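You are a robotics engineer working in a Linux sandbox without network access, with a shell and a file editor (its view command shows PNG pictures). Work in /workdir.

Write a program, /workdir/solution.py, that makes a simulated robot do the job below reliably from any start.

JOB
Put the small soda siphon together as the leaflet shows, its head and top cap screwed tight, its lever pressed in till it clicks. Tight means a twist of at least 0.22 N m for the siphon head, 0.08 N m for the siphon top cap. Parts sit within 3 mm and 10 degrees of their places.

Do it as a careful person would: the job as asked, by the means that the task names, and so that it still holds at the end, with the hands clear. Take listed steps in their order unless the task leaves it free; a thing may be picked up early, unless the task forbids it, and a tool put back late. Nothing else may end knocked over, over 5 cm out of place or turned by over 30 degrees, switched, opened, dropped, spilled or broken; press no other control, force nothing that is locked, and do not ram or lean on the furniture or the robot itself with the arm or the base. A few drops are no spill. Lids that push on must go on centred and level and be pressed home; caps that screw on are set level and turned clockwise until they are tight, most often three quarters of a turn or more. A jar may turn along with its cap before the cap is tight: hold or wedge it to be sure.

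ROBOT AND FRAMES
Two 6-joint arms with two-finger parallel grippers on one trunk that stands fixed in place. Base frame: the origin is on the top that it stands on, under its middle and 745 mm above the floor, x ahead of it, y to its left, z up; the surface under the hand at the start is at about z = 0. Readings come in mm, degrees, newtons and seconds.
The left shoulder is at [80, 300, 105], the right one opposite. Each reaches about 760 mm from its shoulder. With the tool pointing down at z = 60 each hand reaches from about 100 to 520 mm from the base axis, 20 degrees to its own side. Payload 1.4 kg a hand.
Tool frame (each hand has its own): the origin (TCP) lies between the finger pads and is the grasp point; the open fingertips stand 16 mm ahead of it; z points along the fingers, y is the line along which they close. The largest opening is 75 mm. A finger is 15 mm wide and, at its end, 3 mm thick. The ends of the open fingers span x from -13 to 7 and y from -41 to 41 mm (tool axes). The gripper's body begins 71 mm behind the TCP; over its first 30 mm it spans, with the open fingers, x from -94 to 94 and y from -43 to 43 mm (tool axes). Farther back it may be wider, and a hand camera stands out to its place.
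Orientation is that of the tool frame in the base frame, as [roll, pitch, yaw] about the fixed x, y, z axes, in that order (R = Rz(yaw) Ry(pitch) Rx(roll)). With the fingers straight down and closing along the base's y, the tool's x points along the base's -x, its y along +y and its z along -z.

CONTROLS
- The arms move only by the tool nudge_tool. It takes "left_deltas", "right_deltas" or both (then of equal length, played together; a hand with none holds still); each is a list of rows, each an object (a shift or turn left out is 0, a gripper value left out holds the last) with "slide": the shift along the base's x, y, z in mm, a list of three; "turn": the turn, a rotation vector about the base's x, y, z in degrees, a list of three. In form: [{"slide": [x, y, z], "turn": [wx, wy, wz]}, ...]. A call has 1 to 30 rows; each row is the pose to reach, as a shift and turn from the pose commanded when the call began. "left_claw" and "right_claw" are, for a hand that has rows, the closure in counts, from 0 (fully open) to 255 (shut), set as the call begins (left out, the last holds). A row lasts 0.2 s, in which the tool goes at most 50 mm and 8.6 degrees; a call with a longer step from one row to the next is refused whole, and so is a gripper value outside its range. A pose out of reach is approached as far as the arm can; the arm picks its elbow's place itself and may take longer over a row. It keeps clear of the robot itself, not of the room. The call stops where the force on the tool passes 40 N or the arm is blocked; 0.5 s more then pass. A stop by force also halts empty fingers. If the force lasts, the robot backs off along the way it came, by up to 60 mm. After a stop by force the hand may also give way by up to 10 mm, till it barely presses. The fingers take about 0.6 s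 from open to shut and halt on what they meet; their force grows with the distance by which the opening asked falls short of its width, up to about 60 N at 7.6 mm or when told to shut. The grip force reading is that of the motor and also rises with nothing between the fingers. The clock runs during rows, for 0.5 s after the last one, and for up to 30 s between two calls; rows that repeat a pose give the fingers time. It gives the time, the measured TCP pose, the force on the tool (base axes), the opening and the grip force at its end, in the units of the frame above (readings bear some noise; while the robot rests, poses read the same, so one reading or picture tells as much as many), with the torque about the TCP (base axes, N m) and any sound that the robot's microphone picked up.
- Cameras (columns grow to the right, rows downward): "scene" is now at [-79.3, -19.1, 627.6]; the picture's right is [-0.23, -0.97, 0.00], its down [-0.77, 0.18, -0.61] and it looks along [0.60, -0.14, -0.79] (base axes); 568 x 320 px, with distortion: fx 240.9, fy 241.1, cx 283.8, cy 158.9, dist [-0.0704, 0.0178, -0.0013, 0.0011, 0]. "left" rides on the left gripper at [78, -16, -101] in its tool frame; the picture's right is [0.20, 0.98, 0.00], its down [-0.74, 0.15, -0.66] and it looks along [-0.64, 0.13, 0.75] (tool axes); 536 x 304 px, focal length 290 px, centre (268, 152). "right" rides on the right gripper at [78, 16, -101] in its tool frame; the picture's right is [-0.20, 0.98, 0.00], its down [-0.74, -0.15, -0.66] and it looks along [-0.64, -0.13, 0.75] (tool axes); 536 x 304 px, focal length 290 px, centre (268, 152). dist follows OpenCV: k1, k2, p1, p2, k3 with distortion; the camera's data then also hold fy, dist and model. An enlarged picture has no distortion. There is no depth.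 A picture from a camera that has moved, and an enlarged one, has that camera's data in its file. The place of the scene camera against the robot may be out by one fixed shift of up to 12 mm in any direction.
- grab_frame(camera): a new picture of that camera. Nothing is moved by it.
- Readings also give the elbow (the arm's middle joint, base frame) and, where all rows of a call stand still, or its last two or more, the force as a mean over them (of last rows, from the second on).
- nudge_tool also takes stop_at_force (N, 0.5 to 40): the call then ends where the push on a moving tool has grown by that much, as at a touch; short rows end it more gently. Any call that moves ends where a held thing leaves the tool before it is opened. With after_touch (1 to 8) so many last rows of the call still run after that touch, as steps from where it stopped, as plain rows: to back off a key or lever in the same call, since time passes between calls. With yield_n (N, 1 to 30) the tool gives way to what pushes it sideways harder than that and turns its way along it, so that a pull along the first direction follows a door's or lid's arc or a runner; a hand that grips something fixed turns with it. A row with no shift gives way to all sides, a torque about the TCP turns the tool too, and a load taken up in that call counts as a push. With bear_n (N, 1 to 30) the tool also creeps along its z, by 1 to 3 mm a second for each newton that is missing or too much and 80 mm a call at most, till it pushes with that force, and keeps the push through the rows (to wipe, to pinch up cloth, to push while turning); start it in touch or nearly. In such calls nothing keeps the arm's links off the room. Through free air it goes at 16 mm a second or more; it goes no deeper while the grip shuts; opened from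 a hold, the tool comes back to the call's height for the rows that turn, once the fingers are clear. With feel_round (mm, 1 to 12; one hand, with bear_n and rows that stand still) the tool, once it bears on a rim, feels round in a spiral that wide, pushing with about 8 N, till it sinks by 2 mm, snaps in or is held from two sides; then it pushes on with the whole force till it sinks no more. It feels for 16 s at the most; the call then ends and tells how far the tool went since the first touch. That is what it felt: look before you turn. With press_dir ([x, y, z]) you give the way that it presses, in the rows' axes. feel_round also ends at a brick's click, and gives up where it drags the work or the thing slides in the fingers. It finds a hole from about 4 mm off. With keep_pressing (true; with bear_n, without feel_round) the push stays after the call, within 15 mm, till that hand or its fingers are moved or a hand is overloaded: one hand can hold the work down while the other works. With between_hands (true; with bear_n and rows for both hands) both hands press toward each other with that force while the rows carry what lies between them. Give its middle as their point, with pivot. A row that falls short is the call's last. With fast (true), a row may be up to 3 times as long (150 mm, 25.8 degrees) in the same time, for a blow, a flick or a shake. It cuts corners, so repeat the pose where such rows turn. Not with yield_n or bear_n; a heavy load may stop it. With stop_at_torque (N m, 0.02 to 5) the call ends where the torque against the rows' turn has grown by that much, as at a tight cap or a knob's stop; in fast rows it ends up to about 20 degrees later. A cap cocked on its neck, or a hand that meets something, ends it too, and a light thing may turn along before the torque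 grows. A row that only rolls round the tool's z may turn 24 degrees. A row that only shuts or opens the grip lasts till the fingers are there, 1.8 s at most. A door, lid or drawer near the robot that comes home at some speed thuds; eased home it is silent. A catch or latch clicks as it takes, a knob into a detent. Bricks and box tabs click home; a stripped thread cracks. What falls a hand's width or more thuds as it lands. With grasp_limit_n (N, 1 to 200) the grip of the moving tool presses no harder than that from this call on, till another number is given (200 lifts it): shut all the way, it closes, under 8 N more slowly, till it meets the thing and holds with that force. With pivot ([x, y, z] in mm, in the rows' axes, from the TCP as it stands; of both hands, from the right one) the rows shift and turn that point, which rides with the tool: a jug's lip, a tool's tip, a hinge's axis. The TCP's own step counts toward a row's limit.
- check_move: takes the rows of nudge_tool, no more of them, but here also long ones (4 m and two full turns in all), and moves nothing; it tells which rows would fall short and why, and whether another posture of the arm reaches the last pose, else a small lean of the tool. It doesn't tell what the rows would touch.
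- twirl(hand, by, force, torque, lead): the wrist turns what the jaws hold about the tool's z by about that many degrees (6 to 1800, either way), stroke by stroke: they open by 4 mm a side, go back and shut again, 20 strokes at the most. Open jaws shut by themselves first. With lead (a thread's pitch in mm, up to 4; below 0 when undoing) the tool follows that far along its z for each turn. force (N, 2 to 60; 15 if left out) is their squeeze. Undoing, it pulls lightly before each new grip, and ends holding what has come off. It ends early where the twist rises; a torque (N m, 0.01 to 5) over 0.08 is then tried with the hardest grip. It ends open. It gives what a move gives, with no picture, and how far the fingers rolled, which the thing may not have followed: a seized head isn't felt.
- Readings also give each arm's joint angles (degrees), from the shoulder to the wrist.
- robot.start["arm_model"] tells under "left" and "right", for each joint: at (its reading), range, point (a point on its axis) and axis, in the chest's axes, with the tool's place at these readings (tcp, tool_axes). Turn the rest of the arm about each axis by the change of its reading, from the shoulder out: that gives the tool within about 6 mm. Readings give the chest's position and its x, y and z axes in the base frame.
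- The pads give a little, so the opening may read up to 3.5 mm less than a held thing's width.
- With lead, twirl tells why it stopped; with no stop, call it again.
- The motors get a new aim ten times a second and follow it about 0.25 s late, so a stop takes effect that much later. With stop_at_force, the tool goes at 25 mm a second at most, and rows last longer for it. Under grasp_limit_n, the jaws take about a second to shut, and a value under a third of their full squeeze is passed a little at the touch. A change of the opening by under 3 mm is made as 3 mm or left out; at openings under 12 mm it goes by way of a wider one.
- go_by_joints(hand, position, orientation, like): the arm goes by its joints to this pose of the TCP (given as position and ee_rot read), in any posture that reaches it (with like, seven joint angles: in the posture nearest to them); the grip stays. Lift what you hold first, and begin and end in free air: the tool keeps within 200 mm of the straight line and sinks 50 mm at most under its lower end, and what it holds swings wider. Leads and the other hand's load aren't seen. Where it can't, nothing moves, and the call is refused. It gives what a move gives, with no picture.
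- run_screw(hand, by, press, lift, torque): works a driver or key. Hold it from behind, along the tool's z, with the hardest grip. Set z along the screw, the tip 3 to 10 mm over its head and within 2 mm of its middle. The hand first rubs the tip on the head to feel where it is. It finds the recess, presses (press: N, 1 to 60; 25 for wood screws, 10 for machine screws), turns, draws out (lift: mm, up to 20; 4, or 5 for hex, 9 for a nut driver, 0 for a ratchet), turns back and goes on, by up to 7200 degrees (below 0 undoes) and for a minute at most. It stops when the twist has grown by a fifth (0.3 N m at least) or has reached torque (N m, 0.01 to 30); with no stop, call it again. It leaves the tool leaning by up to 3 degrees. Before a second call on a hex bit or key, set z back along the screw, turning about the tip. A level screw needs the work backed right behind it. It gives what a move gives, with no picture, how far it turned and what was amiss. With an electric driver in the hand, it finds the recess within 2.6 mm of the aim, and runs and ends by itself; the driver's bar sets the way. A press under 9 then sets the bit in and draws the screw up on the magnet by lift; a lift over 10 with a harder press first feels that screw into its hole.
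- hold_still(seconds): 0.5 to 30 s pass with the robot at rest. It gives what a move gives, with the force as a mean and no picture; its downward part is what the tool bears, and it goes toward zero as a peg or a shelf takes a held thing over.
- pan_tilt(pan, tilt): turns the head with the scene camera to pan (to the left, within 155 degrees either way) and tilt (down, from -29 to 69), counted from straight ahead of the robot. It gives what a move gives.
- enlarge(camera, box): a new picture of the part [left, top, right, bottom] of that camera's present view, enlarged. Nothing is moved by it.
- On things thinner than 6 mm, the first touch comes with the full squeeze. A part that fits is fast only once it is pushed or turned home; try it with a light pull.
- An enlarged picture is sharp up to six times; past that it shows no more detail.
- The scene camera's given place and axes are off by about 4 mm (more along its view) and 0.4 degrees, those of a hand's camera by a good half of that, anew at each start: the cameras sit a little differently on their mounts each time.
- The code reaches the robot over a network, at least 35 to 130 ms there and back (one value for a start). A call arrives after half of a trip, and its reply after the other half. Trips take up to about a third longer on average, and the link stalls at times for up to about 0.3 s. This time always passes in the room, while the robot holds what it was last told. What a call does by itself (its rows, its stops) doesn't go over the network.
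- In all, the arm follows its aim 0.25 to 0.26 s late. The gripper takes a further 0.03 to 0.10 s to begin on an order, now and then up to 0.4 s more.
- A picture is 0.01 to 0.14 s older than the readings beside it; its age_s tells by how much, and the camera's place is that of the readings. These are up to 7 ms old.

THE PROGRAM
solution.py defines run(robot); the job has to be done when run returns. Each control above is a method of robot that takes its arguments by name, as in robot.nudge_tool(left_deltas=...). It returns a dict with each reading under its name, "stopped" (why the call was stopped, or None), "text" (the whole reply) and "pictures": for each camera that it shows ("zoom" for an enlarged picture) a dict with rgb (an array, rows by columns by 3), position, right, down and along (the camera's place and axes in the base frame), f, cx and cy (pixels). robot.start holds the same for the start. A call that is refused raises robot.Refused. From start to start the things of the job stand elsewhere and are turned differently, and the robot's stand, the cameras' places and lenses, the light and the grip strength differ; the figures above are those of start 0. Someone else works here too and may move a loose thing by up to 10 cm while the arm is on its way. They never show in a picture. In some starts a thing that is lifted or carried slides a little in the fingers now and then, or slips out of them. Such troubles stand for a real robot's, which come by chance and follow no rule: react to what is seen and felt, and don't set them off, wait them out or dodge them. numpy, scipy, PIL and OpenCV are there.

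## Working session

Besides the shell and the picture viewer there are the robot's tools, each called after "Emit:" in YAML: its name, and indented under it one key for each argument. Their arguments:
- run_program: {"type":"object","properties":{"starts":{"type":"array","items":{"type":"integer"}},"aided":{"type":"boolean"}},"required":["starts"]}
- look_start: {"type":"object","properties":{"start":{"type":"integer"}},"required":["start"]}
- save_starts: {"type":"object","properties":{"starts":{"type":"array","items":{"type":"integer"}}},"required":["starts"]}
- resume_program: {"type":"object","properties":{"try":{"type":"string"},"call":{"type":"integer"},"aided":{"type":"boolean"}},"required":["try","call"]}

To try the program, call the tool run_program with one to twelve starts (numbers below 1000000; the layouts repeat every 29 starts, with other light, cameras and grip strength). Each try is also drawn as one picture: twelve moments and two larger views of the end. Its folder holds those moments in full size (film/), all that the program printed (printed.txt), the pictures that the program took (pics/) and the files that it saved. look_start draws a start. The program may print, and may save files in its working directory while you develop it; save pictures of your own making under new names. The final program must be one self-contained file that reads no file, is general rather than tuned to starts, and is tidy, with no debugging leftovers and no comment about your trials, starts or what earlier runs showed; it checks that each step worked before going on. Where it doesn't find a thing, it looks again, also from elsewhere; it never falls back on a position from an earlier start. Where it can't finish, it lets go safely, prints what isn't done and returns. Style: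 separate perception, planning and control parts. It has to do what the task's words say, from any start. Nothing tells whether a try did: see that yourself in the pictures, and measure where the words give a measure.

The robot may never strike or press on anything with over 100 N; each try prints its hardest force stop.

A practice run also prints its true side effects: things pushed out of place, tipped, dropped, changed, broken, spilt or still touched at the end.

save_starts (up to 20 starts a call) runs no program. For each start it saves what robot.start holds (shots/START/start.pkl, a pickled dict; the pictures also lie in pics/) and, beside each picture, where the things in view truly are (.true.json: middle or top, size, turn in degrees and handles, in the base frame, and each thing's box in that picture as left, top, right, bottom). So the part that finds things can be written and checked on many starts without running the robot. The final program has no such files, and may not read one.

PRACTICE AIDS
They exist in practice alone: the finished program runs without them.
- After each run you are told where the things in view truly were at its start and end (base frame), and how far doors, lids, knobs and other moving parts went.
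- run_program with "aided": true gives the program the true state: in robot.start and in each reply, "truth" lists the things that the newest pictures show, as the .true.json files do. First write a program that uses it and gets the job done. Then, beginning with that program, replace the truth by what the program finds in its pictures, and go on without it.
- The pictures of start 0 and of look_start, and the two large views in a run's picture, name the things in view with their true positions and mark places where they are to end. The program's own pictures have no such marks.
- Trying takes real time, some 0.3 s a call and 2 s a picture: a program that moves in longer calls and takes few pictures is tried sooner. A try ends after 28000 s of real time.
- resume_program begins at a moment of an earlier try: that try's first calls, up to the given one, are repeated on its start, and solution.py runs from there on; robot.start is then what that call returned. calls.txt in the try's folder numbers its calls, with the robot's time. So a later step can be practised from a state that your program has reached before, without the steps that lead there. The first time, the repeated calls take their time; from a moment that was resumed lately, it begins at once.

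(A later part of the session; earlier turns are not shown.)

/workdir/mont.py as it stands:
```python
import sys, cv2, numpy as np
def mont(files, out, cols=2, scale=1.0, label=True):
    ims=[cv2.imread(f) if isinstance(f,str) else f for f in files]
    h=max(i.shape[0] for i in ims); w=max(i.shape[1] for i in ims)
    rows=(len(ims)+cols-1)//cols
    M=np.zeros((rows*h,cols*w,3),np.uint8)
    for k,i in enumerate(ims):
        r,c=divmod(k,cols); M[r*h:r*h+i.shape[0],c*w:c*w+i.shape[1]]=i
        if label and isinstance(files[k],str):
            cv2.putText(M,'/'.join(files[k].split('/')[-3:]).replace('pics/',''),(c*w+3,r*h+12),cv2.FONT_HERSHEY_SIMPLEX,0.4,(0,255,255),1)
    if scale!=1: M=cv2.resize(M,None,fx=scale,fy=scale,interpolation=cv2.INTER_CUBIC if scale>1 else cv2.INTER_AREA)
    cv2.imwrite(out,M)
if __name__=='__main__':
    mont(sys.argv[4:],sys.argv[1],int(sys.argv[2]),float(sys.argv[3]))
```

```bash
cd /workdir && cat src/f_scene.py src/f_sight.py src/g_collide.py
```

```text
# =====================================================================================
# Perception: what is known of the things
# =====================================================================================

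class Thing:
    """A part as last seen: its pose T on the table, or in_hand in the tool's frame, and how far off that may be."""

    def __init__(self, part):
        self.part, self.name = part, part.name
        self.T = self.in_hand = self.landmark = None
        self.doubt = 0.0

    @property
    def standing(self):
        return self.T[2, 2] > 0.98

    @property
    def middle(self):
        return apply(self.T, self.part.shape.middle)

    def place(self, T, doubt):
        self.T, self.doubt = T, doubt


def upright(T, about):
    """T set truly upright, by a turn about a point of its own frame."""
    return turned(T, align(T[:3, 2], EZ), apply(T, about))


class World:
    """The parts, the order in which they have been fitted, and the things that stay where they are."""

    def __init__(self):
        self.things = {name: Thing(part) for name, part in PARTS.items()}
        self.bottle = self.things['bottle']
        self.fitted = {}
        self.fixtures = []
        self.stand = None

    def loose(self):
        return [thing for thing in self.things.values() if thing.T is not None and thing.name not in self.fitted]

    def members(self):
        """The siphon so far: its parts with their poses on the bottle."""
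        return {'bottle': np.eye(4), **self.fitted}

    def siphon_shape(self):
        shown = {name: T for name, T in self.members().items() if 'head' not in self.fitted or name not in ('seal', 'tube')}
        top = max(T[2, 3] + PARTS[name].balls[:, 2].max() for name, T in shown.items() if name != 'plunger')
        return Group([(SHAPES[name], T) for name, T in shown.items()], (0, 0, top - 3))

    def balls_of(self, thing):
        if thing is self.bottle:
            return np.vstack([moved_balls(thing.T @ T, PARTS[name].balls) for name, T in self.members().items()])
        return moved_balls(thing.T, thing.part.balls)


# =====================================================================================
# Perception: taking pictures and measuring in them
# =====================================================================================

def corners_of(balls):
    """Points that span some balls."""
    return (balls[:, None, :3] + balls[:, None, 3:] * np.vstack([np.eye(3), -np.eye(3)])).reshape(-1, 3)


class Eyes:
    """The three cameras. A hand's camera is placed by the calibration and by the look of its own fingers."""

    def __init__(self, link, hands, calibration, world):
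        self.link, self.hands, self.calibration, self.world = link, hands, calibration, world
        self.whole = {name: View(picture) for name, picture in link.readings['pictures'].items()}
        self.given = {side: inv(link.poses[side]) @ self.whole[side].frame for side in SIDES}
        self.mounts = dict(self.given)

    def measure_mount(self, hand):
        """Find a camera's place on its hand from the open fingers. Tells whether they were seen well."""
        view = View(self.link.call('grab_frame', camera=hand.side)['pictures'][hand.side])
        self.given[hand.side] = view.frame = inv(self.link.poses[hand.side]) @ view.frame
        shape = finger_shape(hand.opening, edges=True)
        shape.middle = view.eye
        fits = [refine([view], shape, pose(start), np.eye(4), stiffness(2.5, 0.2, 0.2), (12, 8, 5, 3, 2, 1.5))
                for start in [(0, 0, 0), (3, 0, 3), (-3, 0, -3), (3, 0, -3), (-3, 0, 3)]]
        best = max(fits, key=lambda fit: fit.score)
        if best.score > 0.7:
            self.mounts[hand.side] = inv(best.T) @ view.frame
        return best.score > 0.7

    def camera(self, name):
        """A camera as it stands now, for working out what it would show."""
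        if name in SIDES:
            self.whole[name].frame = self.hands[name].pose @ self.mounts[name]
        return self.whole[name]

    def picture(self, name, points=None, margin=0.0):
        """A new view, enlarged to show the points with a margin of so many millimetres."""
        box = None
        if points is not None:
            camera = self.camera(name)
            pixels = camera.project(points)
            half = (pixels.max(0) - pixels.min(0)) / 2 + margin * camera.scale(np.mean(points, 0))
            half = camera.size / 2 * np.clip(np.max(2 * half / camera.size), 1 / 6, 1)
            middle = np.clip((pixels.max(0) + pixels.min(0)) / 2, half, camera.size - half)
            if half[0] < 0.45 * camera.size[0]:
                box = [round(float(v), 1) for v in np.clip(np.r_[middle - half, middle + half], 0, np.tile(camera.size, 2))]
        reply = self.link.call('enlarge', camera=name, box=box) if box else self.link.call('grab_frame', camera=name)
        view = View(reply['pictures']['zoom' if box else name])
        if name in SIDES:
            self.link.poses[name] = view.frame @ inv(self.given[name])
            view.frame = self.hands[name].pose @ self.mounts[name]
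        elif not box:
            self.whole[name] = view
        view.covers = [(finger_shape(hand.opening), hand.pose) for hand in self.hands.values()
                       if points is None or norm(hand.pose[:3, 3] - np.mean(points, 0)) < 130 or hand.side == name]
        return view

    def sight(self, hand, thing, reach=None):
        """Find a thing on the table near where it was, with a hand's camera. Tells whether it was there."""
        reach = thing.doubt + 4 + 2.5 * self.calibration.doubt(hand.side, hand.joints)[0] if reach is None else reach
        siphon = thing is self.world.bottle
        shape = self.world.siphon_shape() if siphon else thing.part.shape
        balls = self.world.balls_of(thing)
        balls = balls[balls[:, 2] > balls[:, 2].max() - 70]
        view = self.picture(hand.side, corners_of(balls), reach)
        if hand.load:
            view.covers.append((hand.load.part.shape, hand.pose @ hand.load.in_hand))
        unsure = thing.doubt > 5 and not thing.part.round
        guesses = [turned(thing.T, rot_z(turn), thing.middle) for turn in ((0, -8, 8, -16, 16) if unsure else (0,))]
        fit = locate([view], shape, guesses, reach, stiffness(reach, 4, 10, thing.T[:3, 2]))
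        trace('sight ' + thing.name, view, [(shape, fit.T)], fit)
        if fit.score < 0.5:
            return False
        before = hand.pose
        if thing.standing:
            middle = shape.middle + (12 * EZ if thing.name == 'tube' else 0)
            thing.landmark = None if thing.name == 'tube' else self.calibration.add(hand.side, hand.joints, fit, middle, thing.landmark)
        T = hand.pose @ inv(before) @ fit.T
        thing.place(upright(T, shape.middle) if thing.landmark is not None else T, 1.0)
        return True

    def inspect(self, hand, reach=5.0):
        """Measure how a hand holds its load. Tells whether the load was seen."""
        thing, guess = hand.load, hand.pose @ hand.load.in_hand
        balls = moved_balls(guess, thing.part.balls)
        view = self.picture(hand.side, corners_of(balls[np.linalg.norm(balls[:, :3] - hand.pose[:3, 3], axis=1) < 75]), reach + 2)
        fit = self.fit_load(view, hand, reach)
        trace('inspect ' + thing.name, view, [(thing.part.shape, fit.T)], fit)
        if fit.score > 0.4:
            thing.in_hand = inv(hand.pose) @ fit.T
        return fit.score > 0.4

    @staticmethod
    def fit_load(view, hand, reach, covers=()):
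        guess, across = hand.pose @ hand.load.in_hand, hand.pose[:3, 1]
        K = stiffness(reach, 1.5, 5, across, rise=0.8)
        turns = (0, -6, 6) if reach > 3 else (0,)
        return locate([view], hand.load.part.shape, [turned(guess, rot(across * turn), hand.pose[:3, 3]) for turn in turns], reach, K, covers)


# =====================================================================================
# Planning: the arms as balls, the things round them as distance functions
# =====================================================================================

LINK_BALLS = [
    [(0, 0, 60, 40), (0, 0, 110, 34), (0, 0, 160, 34), (0, 0, 210, 42), (0, 0, 264, 50)],
    [(-55, 0, 10, 48), (-60, 0, 60, 40), (-60, 0, 110, 32), (-60, 0, 155, 30), (-60, 0, 200, 32), (-60, 0, 245, 42)],
    [(-10, 0, 35, 30), (-55, 0, 40, 28), (-62, 0, 74, 40)],
    [(0, 0, 0, 33), (0, 0, 35, 31), (0, 0, 60, 30)],
]
FIRST_WRIST_BALL = len(LINK_BALLS[0]) + len(LINK_BALLS[1])
FIRST_HAND_BALL = sum(len(b) for b in LINK_BALLS)


def hand_balls(side, opening):
    """The gripper with its camera, in the tool's frame."""
    balls = [(x, y, -82, 20) for x in (-76, -44, -12) for y in (-26, 0, 26)]
    beside = -1 if side == 'left' else 1
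    balls += [(x, beside * (x + 44) / 7.5, -112, r) for x, r in ((5, 14), (30, 13), (55, 13), (84, 20))]
    for s in (-1, 1):
        finger = [(x, 15, -55, 14) for x in (-79, -55, -30, -6)]
        finger += [(-47, 9, -38, 10), (-26, 9, -36, 11), (-3, 9, -36, 10), (-30, 5, -21, 7), (-15, 5, -20, 7), (0, 5, -20, 7)]
        finger += [(-17, 3, -6, 5), (-7, 3, -6, 5), (2, 3, -6, 5), (-10, 2, 4, 4), (3, 2, 4, 4), (-4, 1.5, 13, 2.5), (4.5, 1.5, 13, 2.5)]
        balls += [(x, s * (opening / 2 + y), z, r) for x, y, z, r in finger]
    return np.array(balls, float)


def moved_balls(T, balls):
    return np.c_[apply(T, balls[:, :3]), balls[:, 3]]


def _turns(angles, axis):
    c, s = np.cos(np.radians(angles)), np.sin(np.radians(angles))
    i, j = (axis + 1) % 3, (axis + 2) % 3
    R = np.zeros((len(angles), 3, 3))
    R[:, axis, axis], R[:, i, i], R[:, j, j], R[:, i, j], R[:, j, i] = 1, c, c, -s, s
    return R


def arm_balls(model, joints, hand):
    """Centres (postures x balls x 3) and radii of an arm's balls, with those of its hand and load."""
    side, q = model.side, np.atleast_2d(joints) + model.offsets
    swing = _turns(q[:, 0], 2)
    R = [swing @ _turns(q[:, 1:k].sum(1), 1) for k in (2, 3, 4)]
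    R.append(R[2] @ _turns(q[:, 4], 0) @ _turns(q[:, 5], 2))
    p = [ARM_BASE[side] + SHOULDER_OUT * swing[:, :, 0]]
    for turn, step in zip(R, ((0, 0, UPPER_ARM), (-60, 0, 245), (0, 0, WRIST_LINK), WRIST_TO_TCP)):
        p.append(p[-1] + turn @ np.array(step, float))
    groups = [np.array(b, float) for b in LINK_BALLS] + [moved_balls(model.tool, hand)]
    centres = [at[:, None] + b[:, :3] @ turn.transpose(0, 2, 1) for at, turn, b in zip(p, R + R[-1:], groups)]
    return apply(model.base, np.concatenate(centres, 1)), np.concatenate([b[:, 3] for b in groups])


class Column:
    """An upright cylinder."""

    def __init__(self, at, radius, top, foot=-50.0):
        self.at, self.radius, self.top, self.foot = np.array(at[:2], float), radius, top, foot

    def distance(self, p):
        out = np.hypot(p[..., 0] - self.at[0], p[..., 1] - self.at[1]) - self.radius
        up = np.maximum(p[..., 2] - self.top, self.foot - p[..., 2])
        return np.where((out > 0) & (up > 0), np.hypot(out, up), np.maximum(out, up))


class Planes:
    """A convex solid, given by its faces' outward normals and offsets."""

    def __init__(self, planes, T=None):
        self.planes = np.array(planes, float).reshape(-1, 4) @ (np.eye(4) if T is None else inv(T))

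    def distance(self, p):
        return (p @ self.planes[:, :3].T + self.planes[:, 3]).max(-1)


class Balls:
    def __init__(self, balls):
        balls = np.array(balls, float)
        self.centres, self.radii = balls[:, :3], balls[:, 3]

    def distance(self, p):
        flat = p.reshape(-1, 3)
        square = (flat * flat).sum(1)[:, None] - 2 * flat @ self.centres.T + (self.centres ** 2).sum(1)
        return (np.sqrt(np.maximum(square, 0)) - self.radii).min(1).reshape(p.shape[:-1])


TRUNK = [Column((0, 0), 48, 60), Balls([(-z / 8, 0, z, 32) for z in range(60, 660, 30)])]
BASE_COLUMN = {side: Column(ARM_BASE[side], 50, 140) for side in SIDES}


def self_clearance(side, centres, radii):
    """How far an arm's wrist and hand stay from its own base and upper arm."""
    ends, sizes = centres[:, FIRST_WRIST_BALL + 1:], radii[FIRST_WRIST_BALL + 1:]
    upper = len(LINK_BALLS[0])
    between = np.linalg.norm(ends[:, :, None] - centres[:, None, :upper], axis=3) - radii[:upper]
    return (np.minimum(between.min(2), BASE_COLUMN[side].distance(ends)) - sizes).min(1)


class Space:
    """What one arm, with the balls of its hand and load, has to keep clear of. Obstacles come as (obstacle, margin)."""

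    def __init__(self, model, hand, obstacles):
        self.model, self.hand, self.obstacles = model, hand, obstacles

    def gaps(self, joints):
        """For each posture and obstacle: the free distance beyond the margin. The arm itself is the last obstacle."""
        centres, radii = arm_balls(self.model, joints, self.hand)
        found = [(obstacle.distance(centres) - radii).min(1) - margin for obstacle, margin in self.obstacles]
        return np.stack(found + [self_clearance(self.model.side, centres, radii) - 8], 1)

    def clearance(self, joints):
        return self.gaps(joints).min(1)


JOINT_SWEEP = np.array([8.0, 8.0, 7.0, 4.5, 3.5, 2.5])


def between_joints(a, b, step=14.0):
    n = max(1, math.ceil(norm((b - a) * JOINT_SWEEP) / step))
    return a + (b - a) * np.linspace(0, 1, n + 1)[:, None]


def plan_path(space, start, goal, margin, effort=500):
    """Corners of a path in the joints that keeps the margin, or near its ends as much as these do; None if there is none."""
    ends = np.array([start, goal])
    slack = np.minimum(space.gaps(ends), margin) - 2.0

    def free(a, b):
        q = between_joints(a, b)
        away = np.linalg.norm((q[:, None] - ends) * JOINT_SWEEP, axis=2)
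        needed = np.minimum((slack + 0.08 * np.maximum(away - 20, 0)[:, :, None]).min(1), margin)
        return bool(np.all(space.gaps(q) >= needed))

    if free(start, goal):
        return [start, goal]
    rng = np.random.default_rng(int(abs(start.sum() * 100)))
    low, high = JOINT_LOW + 4, JOINT_HIGH - 4
    low[2] = 30.0
    trees = [([start], [-1]), ([goal], [-1])]

    def grow(tree, target, stride):
        nodes, parents = tree
        i = int(np.argmin(np.linalg.norm((np.array(nodes) - target) * JOINT_SWEEP, axis=1)))
        length = norm((target - nodes[i]) * JOINT_SWEEP)
        new = target if length <= stride else nodes[i] + (target - nodes[i]) * stride / length
        if not free(nodes[i], new):
            return None
        nodes.append(new)
        parents.append(i)
        return new

    def branch(tree):
        nodes, parents = tree
        chain = [len(nodes) - 1]
        while parents[chain[-1]] >= 0:
            chain.append(parents[chain[-1]])
        return [nodes[i] for i in chain]

    for turn in range(effort):
        centre = start + (goal - start) * rng.random() + (0, -15, -10, 0, 0, 0)
        sample = np.clip(centre + rng.normal(size=6) * (15 + 0.12 * turn), low, high)
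        new = grow(trees[turn % 2], sample, 260.0)
        if new is not None and grow(trees[1 - turn % 2], new, 1e9) is not None:
            path = branch(trees[0])[::-1] + branch(trees[1])[1:]
            for _ in range(25):
                dense = np.vstack([between_joints(a, b, 60.0)[:-1] for a, b in zip(path, path[1:])] + [goal])
                owner = np.concatenate([np.full(len(between_joints(a, b, 60.0)) - 1, k) for k, (a, b) in enumerate(zip(path, path[1:]))])
                i, j = np.sort(rng.integers(0, len(owner), 2))
                if owner[i] < owner[j] and free(dense[i], dense[j]):
                    path = path[:owner[i] + 1] + [dense[i], dense[j]] + path[owner[j] + 1:]
            return path
    return None
```

```bash
cd /workdir && cat src/h_plan.py src/k_hand.py
```

```text
# =====================================================================================
# Planning: grasps and postures
# =====================================================================================

TABLE = Planes([0, 0, 1, 0])


def grasp_pose(part, spin, lean):
    """The tool's pose in a part's frame."""
    rotation = hand_rotation(spin, lean)
    return pose(part.grip - rotation @ part.depth, rotation)


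def backed(T, distance):
    """A tool pose drawn back from what it grips, along its fingers and a little upward."""
    return shifted(T, distance * unit(0.4 * EZ - T[:3, 2]))


def open_width(part):
    return min(75.0, part.width + 22.0)


class Planner:
    """Chooses postures that the arms can reach and that keep clear of everything known."""

    def __init__(self, world, hands):
        self.world, self.hands = world, hands

    def arm_obstacle(self, hand, joints=None):
        centres, radii = arm_balls(hand.model, hand.joints if joints is None else joints, hand.balls())
        return Balls(np.c_[centres.reshape(-1, 3), np.tile(radii, len(centres))])

    def space(self, hand, balls=None, ignore=(), other_arm=True, table=0.0):
        """The obstacles for a hand. Things named in ignore are left out."""
        obstacles = [(TABLE, table), (BASE_COLUMN[other(hand.side)], 5)] + [(solid, 5) for solid in TRUNK] + self.world.fixtures
        obstacles += [(Balls(self.world.balls_of(thing)), thing.doubt / 2) for thing in self.world.loose() if thing.name not in ignore]
        if self.world.stand is not None and 'stand' not in ignore:
            obstacles += [(Column(self.world.stand, 41, 13), 3), (Column(self.world.stand, 24, 51), 3)]
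        if other_arm:
            obstacles.append((self.arm_obstacle(self.hands[other(hand.side)]), 10))
        return Space(hand.model, hand.balls() if balls is None else balls, obstacles)

    @staticmethod
    def rate(space, poses, least=4.0):
        """The smallest joint margin and the smallest clearance over some poses; None if one is out of reach."""
        joints = []
        for T in poses:
            joints.append(space.model.joints_for(T))
            if joint_margin(joints[-1]) < least:
                return None
        return min(map(joint_margin, joints)), float(space.clearance(np.array(joints)).min())

    def matings(self, hand, part, in_hand, site, spins=None):
        """Seated poses of a held part on the bottle at the site, best first, each with its merit."""
        space = self.space(hand, hand_balls(hand.side, part.width + 8), ('bottle', part.name), other_arm=False)
        space.obstacles.append((Column(site, 35, 135), 0))
        found = []
        for spin in np.arange(0, 360, 10) if spins is None else spins:
            seat = pose((site[0], site[1], part.seat), rot_z(spin))
            tool = seat @ inv(in_hand)
            rating = self.rate(space, [shifted(tool, EZ * (part.entry - part.seat + 14)), tool])
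            if rating and rating[1] > 4:
                aside = abs(wrap(heading(-tool[:3, 0] + tool[:3, 2]) - heading(tool[:3, 3] - ARM_BASE[hand.side])))
                found.append((min(rating[0], 15) + min(rating[1], 20) / 2 - aside / 30, seat))
        return sorted(found, key=lambda option: -option[0])

    def grasps(self, thing):
        """Tool poses in the part's frame that suit the way it lies, each with how much it is disliked."""
        part, up = thing.part, thing.T[2, :3]
        if thing.standing:
            spins = (0, 180) if part.name == 'lever' else np.arange(0, 360, 15)
            leans = [(sign * lean, 1.5 * k + (6 if sign < 0 else 0)) for k, lean in enumerate(part.leans) for sign in (1, -1)]
        else:
            spins = (heading(up), heading(up) + 180)
            leans = [(lean, abs(abs(lean) - 65) / 10 + (3 if lean < 0 else 0)) for lean in range(-104, 105, 8)]
        return [(grasp_pose(part, spin, lean), lean, dislike) for spin in spins for lean, dislike in leans]

    def picks(self, thing, site, sides=SIDES):
        """Ways to pick a thing up so that it can be fitted at the site, best first: (merit, hand, tool pose in its frame)."""
        found = []
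        for hand in (self.hands[side] for side in sides):
            balls = hand_balls(hand.side, open_width(thing.part))
            space, mating = self.space(hand, balls, (thing.name,), other_arm=False, table=-14), {}
            floor = Space(hand.model, balls, [(TABLE, 0)])
            for grasp, lean, dislike in self.grasps(thing):
                tool = thing.T @ grasp
                rating = self.rate(space, [tool, backed(tool, 50), shifted(tool, EZ * (60 if thing.name == 'tube' else 25))])
                if not rating or rating[1] < 5 or floor.gaps(hand.model.joints_for(tool))[0, 0] < -1:
                    continue
                if lean not in mating:
                    mating[lean] = self.matings(hand, thing.part, inv(grasp), site)
                if mating[lean]:
                    aside = abs(hand.model.joints_for(tool)[5])
                    found.append((min(rating[0], 15) + min(rating[1], 25) / 2 + mating[lean][0][0] / 2 - dislike - aside / 40, hand, grasp))
        return sorted(found, key=lambda option: -option[0])

    def rests(self, hand, shun=None):
        """A posture out of the way, also of an obstacle to be shunned."""
        space = self.space(hand, other_arm=False)
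        if shun is not None:
            space.obstacles.append((shun, 10))
        outward = 1 if hand.side == 'left' else -1
        postures = np.array([(outward * swing, shoulder, elbow, pitch, 0, 0) for swing in (10, -10, 30, 55, 80, -30)
                             for shoulder, elbow, pitch in ((-25, 90, 55), (-30, 75, 50), (-35, 110, 60))], float)
        return postures[np.argmax(np.minimum(space.clearance(postures), 55) - 0.5 * np.arange(len(postures)))]

    def lookouts(self, hand, point, blind, busy):
        """Postures from which a hand's camera sees a point from across a blind direction and past a busy arm, best first."""
        space = self.space(hand, hand_balls(hand.side, 75), other_arm=False)
        space.obstacles.append((busy, 5))
        found = []
        for yaw in range(-180, 180, 15):
            for lean in (30, 45, 60):
                for distance in (185, 215):
                    rotation = hand_rotation(yaw, lean)
                    sight = hand_rotation(yaw, lean + 24)[:, 2]
                    tool = pose(point - distance * sight - rotation @ (78, 0, -101), rotation)
                    rating = self.rate(space, [tool])
                    if rating and rating[1] > 14:
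                        clear = busy.distance(point - np.linspace(25, distance, 12)[:, None] * sight).min()
                        merit = 30 * abs(cross(direction(yaw), direction(blind))[2]) + min(rating[1], 35) / 3 + min(rating[0], 10) / 2
                        found.append((merit + min(clear, 12) - distance / 15 - abs(lean - 45) / 10, space.model.joints_for(tool)))
        return sorted(found, key=lambda option: -option[0])


# =====================================================================================
# Control: the link to the robot and the two hands
# =====================================================================================

class Trouble(Exception):
    """A step has gone wrong. It can be tried again after a new look."""


class Link:
    """The robot's tools, and the newest readings that they gave."""

    def __init__(self, robot):
        self.robot = robot
        self.note(robot.start)

    def note(self, reply):
        self.readings = reply
        self.poses = {side: read_pose(side, reply) for side in SIDES}

    def call(self, tool, **arguments):
        try:
            reply = getattr(self.robot, tool)(**arguments)
        except self.robot.Refused as refusal:
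            raise Trouble(f'{tool} was refused: {refusal}') from None
        if 'clock' in reply:
            self.note(reply)
        return reply


def eased(costs):
    """Indices into a path, whose steps cost so many rows each, for rows that start and end gently."""
    total = np.cumsum(np.r_[0.0, costs])
    count = 1
    while True:
        k = np.arange(count) + 0.75
        rates = np.minimum(1.0, np.minimum(k, k[::-1]) / 2.0)
        if rates.sum() >= total[-1]:
            return np.interp(np.cumsum(rates) / rates.sum() * total[-1], total + 1e-9 * np.arange(len(total)), np.arange(len(total)))
        count += 1


class Hand:
    """An arm with its gripper. Poses are true ones, as far as the calibration knows; the aim is the joints' command."""

    PLAY = 0.11

    def __init__(self, link, model):
        self.link, self.model, self.side = link, model, model.side
        self.aim = self.read
        self.play = 0.0
        self.claw = 0
        self.load = None

    @property
    def read(self):
        return inverse(self.side, self.link.poses[self.side])

    @property
    def joints(self):
        return self.read + (self.play, 0, 0, 0, 0, 0)

    @property
    def pose(self):
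        return self.model.true_pose(self.joints)

    @property
    def opening(self):
        return self.link.readings[self.side + '_grip_width']

    @property
    def force(self):
        return np.array(self.link.readings[self.side + '_contact_force'], float)

    @property
    def torque(self):
        return np.array(self.link.readings[self.side + '_wrist_torque'], float)

    @property
    def lag(self):
        """How far the TCP is from its aim: large where it presses on something."""
        return self.link.poses[self.side][:3, 3] - forward(self.side, self.aim)[:3, 3]

    def balls(self, opening=None):
        own = hand_balls(self.side, self.opening if opening is None else opening)
        return own if self.load is None else np.vstack([own, moved_balls(self.load.in_hand, self.load.part.balls)])

    def joints_for(self, T):
        joints = self.model.joints_for(T)
        if joint_margin(joints) < -1:
            raise Trouble(f'the {self.side} hand cannot reach its goal')
        return joints

    def send(self, aims, **options):
        """One call, with a row for each aim. Gives the reply."""
        start, before = forward(self.side, self.aim), self.read[0]
        rows = [{'slide': (T[:3, 3] - start[:3, 3]).tolist(), 'turn': rotvec(T[:3, :3] @ start[:3, :3].T).tolist()}
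                for T in (forward(self.side, aim) for aim in aims)]
        reply = self.link.call('nudge_tool', **{self.side + '_deltas': rows}, **options)
        for swing in np.diff([before] + [aim[0] + before - self.aim[0] for aim in aims[:-1]] + [self.read[0]]):
            self.play = float(np.clip(self.play - swing, -self.PLAY, self.PLAY))
        self.aim = self.read if reply['stopped'] or 'bear_n' in options else aims[-1]
        return reply

    def follow(self, path, speed=36.0, turn=7.5, **options):
        """Run through a dense path of aims at so many millimetres and degrees a row. Gives why it stopped, or None."""
        path = np.array(path)
        poses = [forward(self.side, aim) for aim in path]
        costs = np.array([max(np.divide(gap(a, b), (speed, turn))) for a, b in zip(poses, poses[1:])])
        costs = np.maximum(costs, np.abs(np.diff(path, axis=0)).max(1) / 10.0)
        calls = math.ceil(costs.sum() / 24 + 1e-6)
        ends = np.minimum(np.searchsorted(np.cumsum(costs), costs.sum() * np.arange(1, calls + 1) / calls) + 1, len(costs))
        for first, last in zip(np.r_[0, ends[:-1]], ends):
            at = first + eased(costs[first:last])
            stopped = self.send(np.stack([np.interp(at, np.arange(len(path)), q) for q in path.T], 1), **options)['stopped']
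            if stopped:
                return stopped
        return None

    def require(self, stopped):
        if stopped:
            raise Trouble(f'the {self.side} hand was stopped: {stopped}')

    def travel(self, corners, speed=36.0):
        """Follow a planned path through free air."""
        corners = [self.aim] + list(corners[1:])
        self.require(self.follow(np.vstack([self.aim] + [between_joints(a, b, 8.0)[1:] for a, b in zip(corners, corners[1:])]), speed))
        if norm(self.lag) > 9:
            self.send([self.aim])
        if norm(self.lag) > 9:
            self.aim = self.read
            raise Trouble(f'the {self.side} hand fell short of its goal')

    def sweep(self, poses, keep_lag=False, **options):
        """Go through closely spaced poses. The aim's present lead over the joints is kept, or fades out."""
        lead = self.aim - self.joints
        fade = np.ones(len(poses)) if keep_lag else np.linspace(1, 0, len(poses) + 1)[1:]
        return self.follow([self.aim] + [self.joints_for(T) + lead * share for T, share in zip(poses, fade)], **options)

    def line(self, goal, speed=12.0, keep_lag=False):
        start = self.pose
        count = 1 + int(max(np.divide(gap(start, goal), (5.0, 2.0))))
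        self.require(self.sweep([blend(start, goal, (k + 1) / count) for k in range(count)], keep_lag, speed=speed, turn=5.0))

    def correct(self, goal, gain=1.0):
        self.require(self.send([self.aim + gain * (self.joints_for(goal) - self.joints)])['stopped'])

    def miss(self, goal, point=(0, 0, 0)):
        """From a point of the tool's frame to where it would be with the hand at the goal."""
        return apply(goal, point) - apply(self.pose, point)

    def reach(self, goal, point=(0, 0, 0), across=0.6, rise=1.0, tries=5, speed=12.0):
        """Go to a pose in a straight line, and creep till a point of the tool's frame is that near to its place."""
        if max(np.divide(gap(self.pose, goal), (4.0, 2.0))) > 1:
            self.line(goal, speed)
        for attempt in range(tries):
            miss = self.miss(goal, point)
            if norm(miss[:2]) <= across and abs(miss[2]) <= rise and gap(self.pose, goal)[1] < 0.8:
                break
            if norm(self.lag) > 7:
                raise Trouble(f'the {self.side} hand is held back')
            self.correct(goal, 1.0 if attempt < 2 else 0.75)

    def set_claw(self, counts, **options):
        self.claw = counts
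        return self.send([self.aim], **{self.side + '_claw': counts}, **options)

    def open(self, width=75.0):
        self.load = None
        self.set_claw(int(round(255 * (1 - min(width, 75.0) / 75.0))), grasp_limit_n=200)

    def close(self, force):
        """Shut the fingers with that force, and wait till they rest. Gives the opening."""
        self.set_claw(255, grasp_limit_n=force)
        for _ in range(4):
            before = self.opening
            self.send([self.aim])
            if abs(self.opening - before) < 0.5:
                break
        return self.opening
```

```bash
cd /workdir && cat src/m_moves.py src/x_dev.py exp.py off.py tr.py last.sh
```

```text
# =====================================================================================
# Control: moving through the room, picking up and putting down
# =====================================================================================

class Mover:
    """The two arms at work among the things."""

    def __init__(self, robot):
        self.link = Link(robot)
        self.world = World()
        self.calibration = Calibration()
        self.hands = {side: Hand(self.link, self.calibration.models[side]) for side in SIDES}
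        self.eyes = Eyes(self.link, self.hands, self.calibration, self.world)
        self.planner = Planner(self.world, self.hands)

    def partner(self, hand):
        return self.hands[other(hand.side)]

    def rise(self, hand, height=285.0):
        """Straight up from whatever is between the fingers, leaning no more than the wrist needs."""
        start, lean, poses = hand.pose, 0.0, []
        axis = direction(heading(start[:3, 3] - ARM_BASE[hand.side]) - 90)
        for z in np.arange(start[2, 3] + 5, height, 5.0):
            while True:
                T = pose((*start[:2, 3], z), rot(axis * lean) @ start[:3, :3])
                if joint_margin(hand.model.joints_for(T)) > 3 or lean > 60:
                    break
                lean += 0.5
            poses.append(T)
        if poses:
            hand.require(hand.sweep(poses, speed=25.0))

    def go(self, hand, goal, ignore=(), margin=22.0, speed=36.0):
        """Take an arm to a posture on a free path. The other arm makes way if it has to."""
        partner = self.partner(hand)
        if partner.load is None and self.planner.space(hand, ignore=ignore).gaps(goal)[0, -2] < 12:
            self.rest(partner, self.planner.arm_obstacle(hand, goal))
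        for wanted in (margin, margin / 2):
            path = plan_path(self.planner.space(hand, ignore=ignore), hand.joints, goal, wanted)
            if path is not None:
                return hand.travel(path, speed)
        raise Trouble(f'no free path for the {hand.side} arm')

    def rest(self, hand, shun=None):
        goal = self.planner.rests(hand, shun)
        if np.abs(goal - hand.joints).max() > 4:
            path = plan_path(self.planner.space(hand), hand.joints, goal, 22.0) or plan_path(self.planner.space(hand), hand.joints, goal, 8.0)
            if path is None:
                raise Trouble(f'the {hand.side} arm cannot get out of the way')
            hand.travel(path)

    def pick(self, thing, site, sides=SIDES):
        """Pick a thing up from the table in a way that suits its place in the siphon. Gives the hand."""
        part = thing.part
        for _ in range(4):
            options = self.planner.picks(thing, site, sides)
            if not options:
                raise Trouble(f'no way to grip the {thing.name}')
            merit, hand, grasp = options[0]
            print('pick', thing.name, hand.side, len(options), merit, hand.model.joints_for(thing.T @ grasp))
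            hand.open(75)
            self.go(hand, hand.joints_for(backed(thing.T @ grasp, 50)))
            planned = thing.T
            if not self.eyes.sight(hand, thing):
                raise Trouble(f'the {thing.name} is not where it was')
            if np.all(np.less(gap(planned, thing.T), (25, 20))):
                break
        hand.open(open_width(part))
        hand.line(backed(thing.T @ grasp, 22))
        if not self.eyes.sight(hand, thing, 5):
            raise Trouble(f'the {thing.name} is not where it was')
        hand.reach(thing.T @ grasp, part.depth, across=0.7, rise=0.7, speed=8)
        state(hand, 'at grasp')
        in_hand = inv(hand.pose) @ thing.T
        opening = hand.close(part.squeeze)
        state(hand, 'closed')
        if not part.width - 5 < opening < part.width + 3:
            hand.open(open_width(part))
            hand.line(backed(hand.pose, 40))
            raise Trouble(f'the grip on the {thing.name} failed')
        thing.in_hand = shifted(in_hand, -EY * apply(in_hand, part.grip)[1])
        hand.load, thing.T, thing.landmark = thing, None, None
        return hand


import pickle, os, builtins
np.set_printoptions(precision=2, suppress=True, linewidth=200)
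_f = open('out.txt', 'w')
def print(*a, **k):
    builtins.print(*a, file=_f, flush=True, **k)
os.makedirs('tr', exist_ok=True); _n = [0]
def trace(tag, view, items, fit=None):
    _n[0] += 1; k = 1.5
    im = cv2.resize(view.rgb[..., ::-1], None, fx=k, fy=k, interpolation=cv2.INTER_CUBIC)
    for shape, T in items:
        e = Edges(view, shape, T, spacing=6)
        if len(e):
            for p in e.pixels(T)[0]: cv2.circle(im, tuple(int(v) for v in np.round(((p+.5)*k-.5)*16)), 14, (0,255,0), -1, cv2.LINE_AA, 4)
    text = f'{_n[0]} {tag}' + (f' {fit.score:.2f} n{fit.count:.0f}' if fit else '')
    cv2.putText(im, text, (3, 18), 0, 0.6, (0,255,255), 2); cv2.imwrite(f'tr/{_n[0]:03d}.jpg', im)
    pickle.dump(dict(tag=tag, rgb=view.rgb, frame=view.frame, f=view.f, centre=view.centre, dist=view.dist, poses=[T for _, T in items], covers=[T for _, T in view.covers], fit=fit and (fit.score, fit.T)), open(f'tr/{_n[0]:03d}.pkl', 'wb'))
    print('  #', text, *([fit.position, 'axis', np.degrees(fit.axis[:2])] if fit else []))
NAMES = {'bottle':'small siphon bottle','seal':'neck seal','tube':'dip tube','head':'siphon head','plunger':'valve plunger','lever':'siphon lever','spring':'valve spring','cap':'siphon top cap'}
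def state(hand, tag=''):
    r = hand.link.readings
    print(f'{tag} t{r["clock"]} {hand.side} p', hand.pose[:3,3], 'lag', hand.lag, 'F', hand.force, 'M', hand.torque, 'w', hand.opening, r[hand.side+'_grip_force'], r['stopped'] if 'stopped' in r else '', {k: v for k, v in r.items() if not k.startswith(('left', 'right', 'chest', 'head pan', 'clock', 'text', 'pictures', 'stopped', 'truth'))})
def truth_all(job):
    T = {}
    for pan in (25, -25):
        job.link.call('pan_tilt', pan=pan, tilt=55); T.update({t['name']: t for t in job.link.call('grab_frame', camera='scene')['truth']})
    return T
def truth_survey(job, wall):
    T = truth_all(job); w = job.world; w.fixtures = [(Planes(wall), 10)]
    for n, t in T.items():
        c = t['centre']; s = t['size']
        if 'leaflet' in n or 'box' in n:
            b = box(-s[0]/2, s[0]/2, -s[1]/2, s[1]/2, -50, s[2]); w.fixtures.append((Planes(b.planes, pose((c[0], c[1], 0), rot_z(t['yaw']))), 5))
        if 'stand' in n: w.stand = np.array(c)
    for n, full in NAMES.items():
        if full not in T: print('no truth', n); continue
        t = T[full]; c = np.array(t['centre']); th = w.things[n]; print(n, t)
        if n == 'lever': R = rot_z(t['yaw']); th.place(pose(c - R @ (26.4, 0, 7), R), 4)
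        elif n == 'head': th.place(pose(c - (0, 0, 13)), 4)
        else: th.place(pose((c[0], c[1], t['foot_top_z'][0])), 4)
    return T
def run(robot):
    m = Mover(robot); w = m.world
    for h in m.hands.values(): m.rise(h); print(m.eyes.measure_mount(h), m.eyes.mounts[h.side][:3,3])
    for h in m.hands.values(): h.travel([h.joints, np.array([(55 if h.side=='left' else 0),-25,90,55,0,0.])])
    truth_survey(m, [-1,0,0,660])
    site=np.array([300,-10,0.])
    b=w.bottle
    m.planner.matings_=m.planner.matings; m.planner.matings=lambda h,p,*a: [(0,None)] if p.name=='bottle' else m.planner.matings_(h,p,*a)
    h=m.pick(b,site)
    h.line(shifted(h.pose,EZ*25),speed=8); state(h,'lifted'); m.eyes.inspect(h); print(b.in_hand)
    B=h.pose@b.in_hand; print(B)
    goal=pose(site+EZ*25,upright(B,(0,0,0))[:3,:3])
    h.line(goal@inv(b.in_hand),speed=20); state(h,'carried'); m.eyes.inspect(h)
    for z in (8,4,2,0,-2,-4):
        h.line(pose(site+EZ*z,goal[:3,:3])@inv(b.in_hand),speed=6,keep_lag=z<8); state(h,f'z{z}'); print((h.pose@b.in_hand)[:3,3])
    b.place(upright(h.pose@b.in_hand,(0,0,0)),2); b.T[2,3]=0
    h.open(55); state(h,'open'); h.line(backed(h.pose,35)); m.eyes.sight(h,b); print(b.T)
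    seal=w.things['seal']
    h=m.pick(seal,site)
    h.line(shifted(h.pose,EZ*25),speed=8); state(h,'lifted'); print(seal.in_hand); m.eyes.inspect(h); print(seal.in_hand)
    seat=m.planner.matings(h,seal.part,seal.in_hand,b.T[:3,3])[0][1]
    def tool(z): return pose((*b.T[:2,3],z),seat[:3,:3])@inv(seal.in_hand)
    m.go(h,h.joints_for(tool(205)))
    m.eyes.inspect(h); m.eyes.sight(h,b)
    o=m.partner(h); P=b.T[:3,3]+EZ*188
    L=m.planner.lookouts(o,P,heading(h.pose[:3,2]),m.planner.arm_obstacle(h,np.array([h.joints,h.joints_for(tool(179))]))); print(len(L),L[0])
    m.go(o,L[0][1]); m.eyes.sight(o,b)
    def watch(tag):
        v=m.eyes.picture(o.side,[P-EZ*25,P+EZ*25],8); S=h.pose@seal.in_hand
        f=locate([v],SHAPES['bottle'],[b.T],5,stiffness(5,1,1),[(SHAPES['seal'],S)]); g=locate([v],SHAPES['seal'],[S],4,stiffness(4,3,1),[(SHAPES['bottle'],f.T)])
        trace(tag,v,[(SHAPES['bottle'],f.T),(SHAPES['seal'],g.T)],g); print(tag,'watcher d',g.position-apply(f.T,(0,0,185)),'model d',S[:3,3]-b.T[:3,3]-EZ*185,'view',unit(P-v.eye))
    h.reach(tool(191),seal.in_hand[:3,3]); m.eyes.inspect(h,2); m.eyes.sight(h,b,4); watch('191')
    h.reach(tool(188),seal.in_hand[:3,3],across=.3); watch('188')
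    for z in (186,184,182,180,178,176,174):
        h.line(tool(z),keep_lag=True); state(h,f'z{z}'); watch(f'z{z}')
    h.line(h.pose); state(h,'relax'); h.open(45); watch('open'); h.line(backed(h.pose,30)); m.eyes.sight(h,b,5)
    trace('end',m.eyes.picture(o.side,[P-EZ*25,P+EZ*25],8),[])
    h.close(40); print(truth_all(m)['neck seal'])
import glob,pickle,sys
for _f in sorted(glob.glob('/workdir/src/[a-w]_*.py')): exec(compile(open(_f).read(),_f,'exec'))
from mont import mont
np.set_printoptions(precision=2,suppress=True,linewidth=200)
def trace(*a,**k): pass
class Fake:
    def __init__(s,n=15): s.start=pickle.load(open(f'/workdir/shots/{n}/start.pkl','rb'))
import sys,glob
from mont import mont
run=sorted(glob.glob('/workdir/runs/*'))[-1] if sys.argv[1]=='-' else sorted(glob.glob(f'/workdir/runs/{sys.argv[1]}*'))[0]
ns=[]
for a in sys.argv[4:]:
    if '-' in a: x,y=a.split('-'); ns+=range(int(x),int(y)+1)
    else: ns.append(int(a))
fs=[f for n in ns for f in glob.glob(f'{run}/tr/{n:03d}.jpg')]
mont(fs,'/workdir/tmp/a.png',int(sys.argv[2]),float(sys.argv[3]),label=False)
ls -d /workdir/runs/* | tail -${1:-1}
```

```bash
cd /workdir && cat $(sh last.sh)/out.txt | cut -c1-330 | tail -40; ls $(sh last.sh) $(sh last.sh)/tr; cat $(sh last.sh)/calls.txt | cut -c1-150 | tail -30; python3 tr.py - 3 0.6 1-9
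```

```text
pick bottle right 17 25.9084551091188 [34.39 31.35 55.13 57.82  2.08  3.66]
  # 1 sight bottle 0.73 n98 [474.01 -15.03  -5.7 ] axis [ 1.73 -0.3 ]
  # 2 sight bottle 0.68 n176 [479.52 -12.74   0.1 ] axis [-0.04 -0.33]
at grasp t25.7 right p [476.37 -17.49 176.2 ] lag [ 0.19  0.41 -3.55] F [-0.3  0.9 -1. ] M [ 0.01  0.01 -0.01] w 52.1 0.1 None {}
closed t27.4 right p [476.24 -17.19 176.29] lag [ 0.19  0.51 -3.45] F [1.2 0.8 0.7] M [-0.07 -0.04 -0.02] w 28.6 54.0 None {}
lifted t29.1 right p [470.02 -21.49 183.37] lag [ -6.71  -4.15 -17.76] F [ 1.5 -0.3 -4.8] M [ 0.05 -0.1   0.02] w 28.6 54.4 None {}
  # 3 inspect bottle 0.67 n154 [462.6  -23.96   8.11] axis [3.13 1.39]
[[ -0.71  -0.42  -0.56  96.07]
 [ -0.5    0.86  -0.01   1.78]
 [  0.49   0.28  -0.83 146.61]
 [  0.     0.     0.     1.  ]]
[[  1.    -0.08   0.05 462.6 ]
 [  0.08   1.     0.02 -23.96]
 [ -0.06  -0.02   1.     8.11]
 [  0.     0.     0.     1.  ]]
carried t32.2 right p [293.12 -15.94 184.93] lag [ -4.85  -3.69 -15.19] F [ 1.2 -1.1 -4.5] M [0.08 0.03 0.12] w 28.6 54.5 None {}
  # 4 inspect bottle 0.72 n153 [288.51 -22.69   9.21] axis [2.6  2.79]
z8 t34.1 right p [290.57 -19.07 176.86] lag [-6.52 -6.6  -6.6 ] F [1.6 1.9 1.9] M [-0.11  0.17  0.06] w 28.6 54.4 None {}
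[287.5  -24.63   1.33]
z4 t35.2 right p [296.41 -11.45 175.67] lag [ -5.26  -6.52 -11.2 ] F [-3.  -3.3 -5.3] M [-0.06  0.09 -0.07] w 28.6 53.9 None {}
[299.12  -9.57   0.06]
z2 t36.0 right p [295.99 -11.75 176.18] lag [ -6.73  -5.14 -12.64] F [3.9 6.4 2.5] M [-0.01  0.26  0.01] w 28.6 54.4 None {}
[299.09  -9.93   0.57]
z0 t36.7 right p [295.12 -12.31 175.69] lag [ -7.42  -5.73 -12.57] F [ 1.5  2.2 -0.1] M [-0.03  0.13  0.05] w 28.6 53.8 None {}
[298.59  -9.34   0.1 ]
z-2 t37.7 right p [295.13 -12.99 175.41] lag [ -8.99  -6.3  -10.76] F [-4.9 -6.3 -7.9] M [ 0.03  0.09 -0.03] w 28.6 53.9 None {}
[299.26  -9.91  -0.17]
z-4 t38.7 right p [295.04 -12.67 175.3 ] lag [-9.84 -7.28 -7.01] F [0.7 0.7 2. ] M [-0.13  0.31  0.03] w 28.6 54.0 None {}
[299.03  -9.38  -0.27]
open t39.6 right p [301.67  -6.94 180.2 ] lag [-3.14 -1.38 -2.21] F [0.3 0.1 0.2] M [-0.05  0.06 -0.03] w 54.6 0.0 None {}
  # 5 sight bottle 0.72 n123 [296.85 -10.54  -0.51] axis [ 0.41 -0.82]
[[  1.    -0.09  -0.   298.35]
 [  0.09   1.     0.   -13.29]
 [ -0.     0.     1.    -0.15]
 [  0.     0.     0.     1.  ]]
pick seal right 40 35.529167984040406 [ 69.67  23.5  100.39  32.24   9.7   24.92]
  # 6 sight seal 0.85 n186 [218.25 105.95   0.93] axis [-0.34 -0.86]
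  # 7 sight seal 0.77 n445 [217.3  104.52   0.12] axis [ 0.1  -0.56]
at grasp t53.9 right p [215.98 100.03  18.39] lag [-0.81 -1.86 -3.37] F [ 0.  -1.3 -0.9] M [-0.01 -0.03 -0.01] w 49.6 0.1 None {}
closed t57.7 right p [216.09 102.05  20.27] lag [-0.61  0.14 -1.47] F [ 0.1  1.1 -0.2] M [ 0.   -0.03  0.02] w 18.5 10.0 None {}
/workdir/runs/011_start15:
calls.txt
film
film.png
out.txt
pics
printed.txt
solution.py
tr

/workdir/runs/011_start15/tr:
001.jpg
001.pkl
002.jpg
002.pkl
003.jpg
003.pkl
004.jpg
004.pkl
005.jpg
005.pkl
006.jpg
006.pkl
007.jpg
007.pkl
24 27.4 s nudge_tool
25 29.1 s nudge_tool
26 29.1 s enlarge
27 32.2 s nudge_tool
28 32.2 s enlarge
29 34.1 s nudge_tool
30 35.2 s nudge_tool
31 36.0 s nudge_tool
32 36.7 s nudge_tool
33 37.7 s nudge_tool
34 38.7 s nudge_tool
35 39.6 s nudge_tool
36 41.2 s nudge_tool
37 41.3 s enlarge
38 42.5 s nudge_tool
39 45.5 s nudge_tool
40 45.6 s enlarge
41 46.7 s nudge_tool
42 48.1 s nudge_tool
43 48.2 s enlarge
44 50.0 s nudge_tool
45 50.9 s nudge_tool
46 51.6 s nudge_tool
47 52.4 s nudge_tool
48 53.2 s nudge_tool
49 53.9 s nudge_tool
50 56.9 s nudge_tool
51 57.7 s nudge_tool
52 58.6 s nudge_tool
53 60.2 s nudge_tool
```

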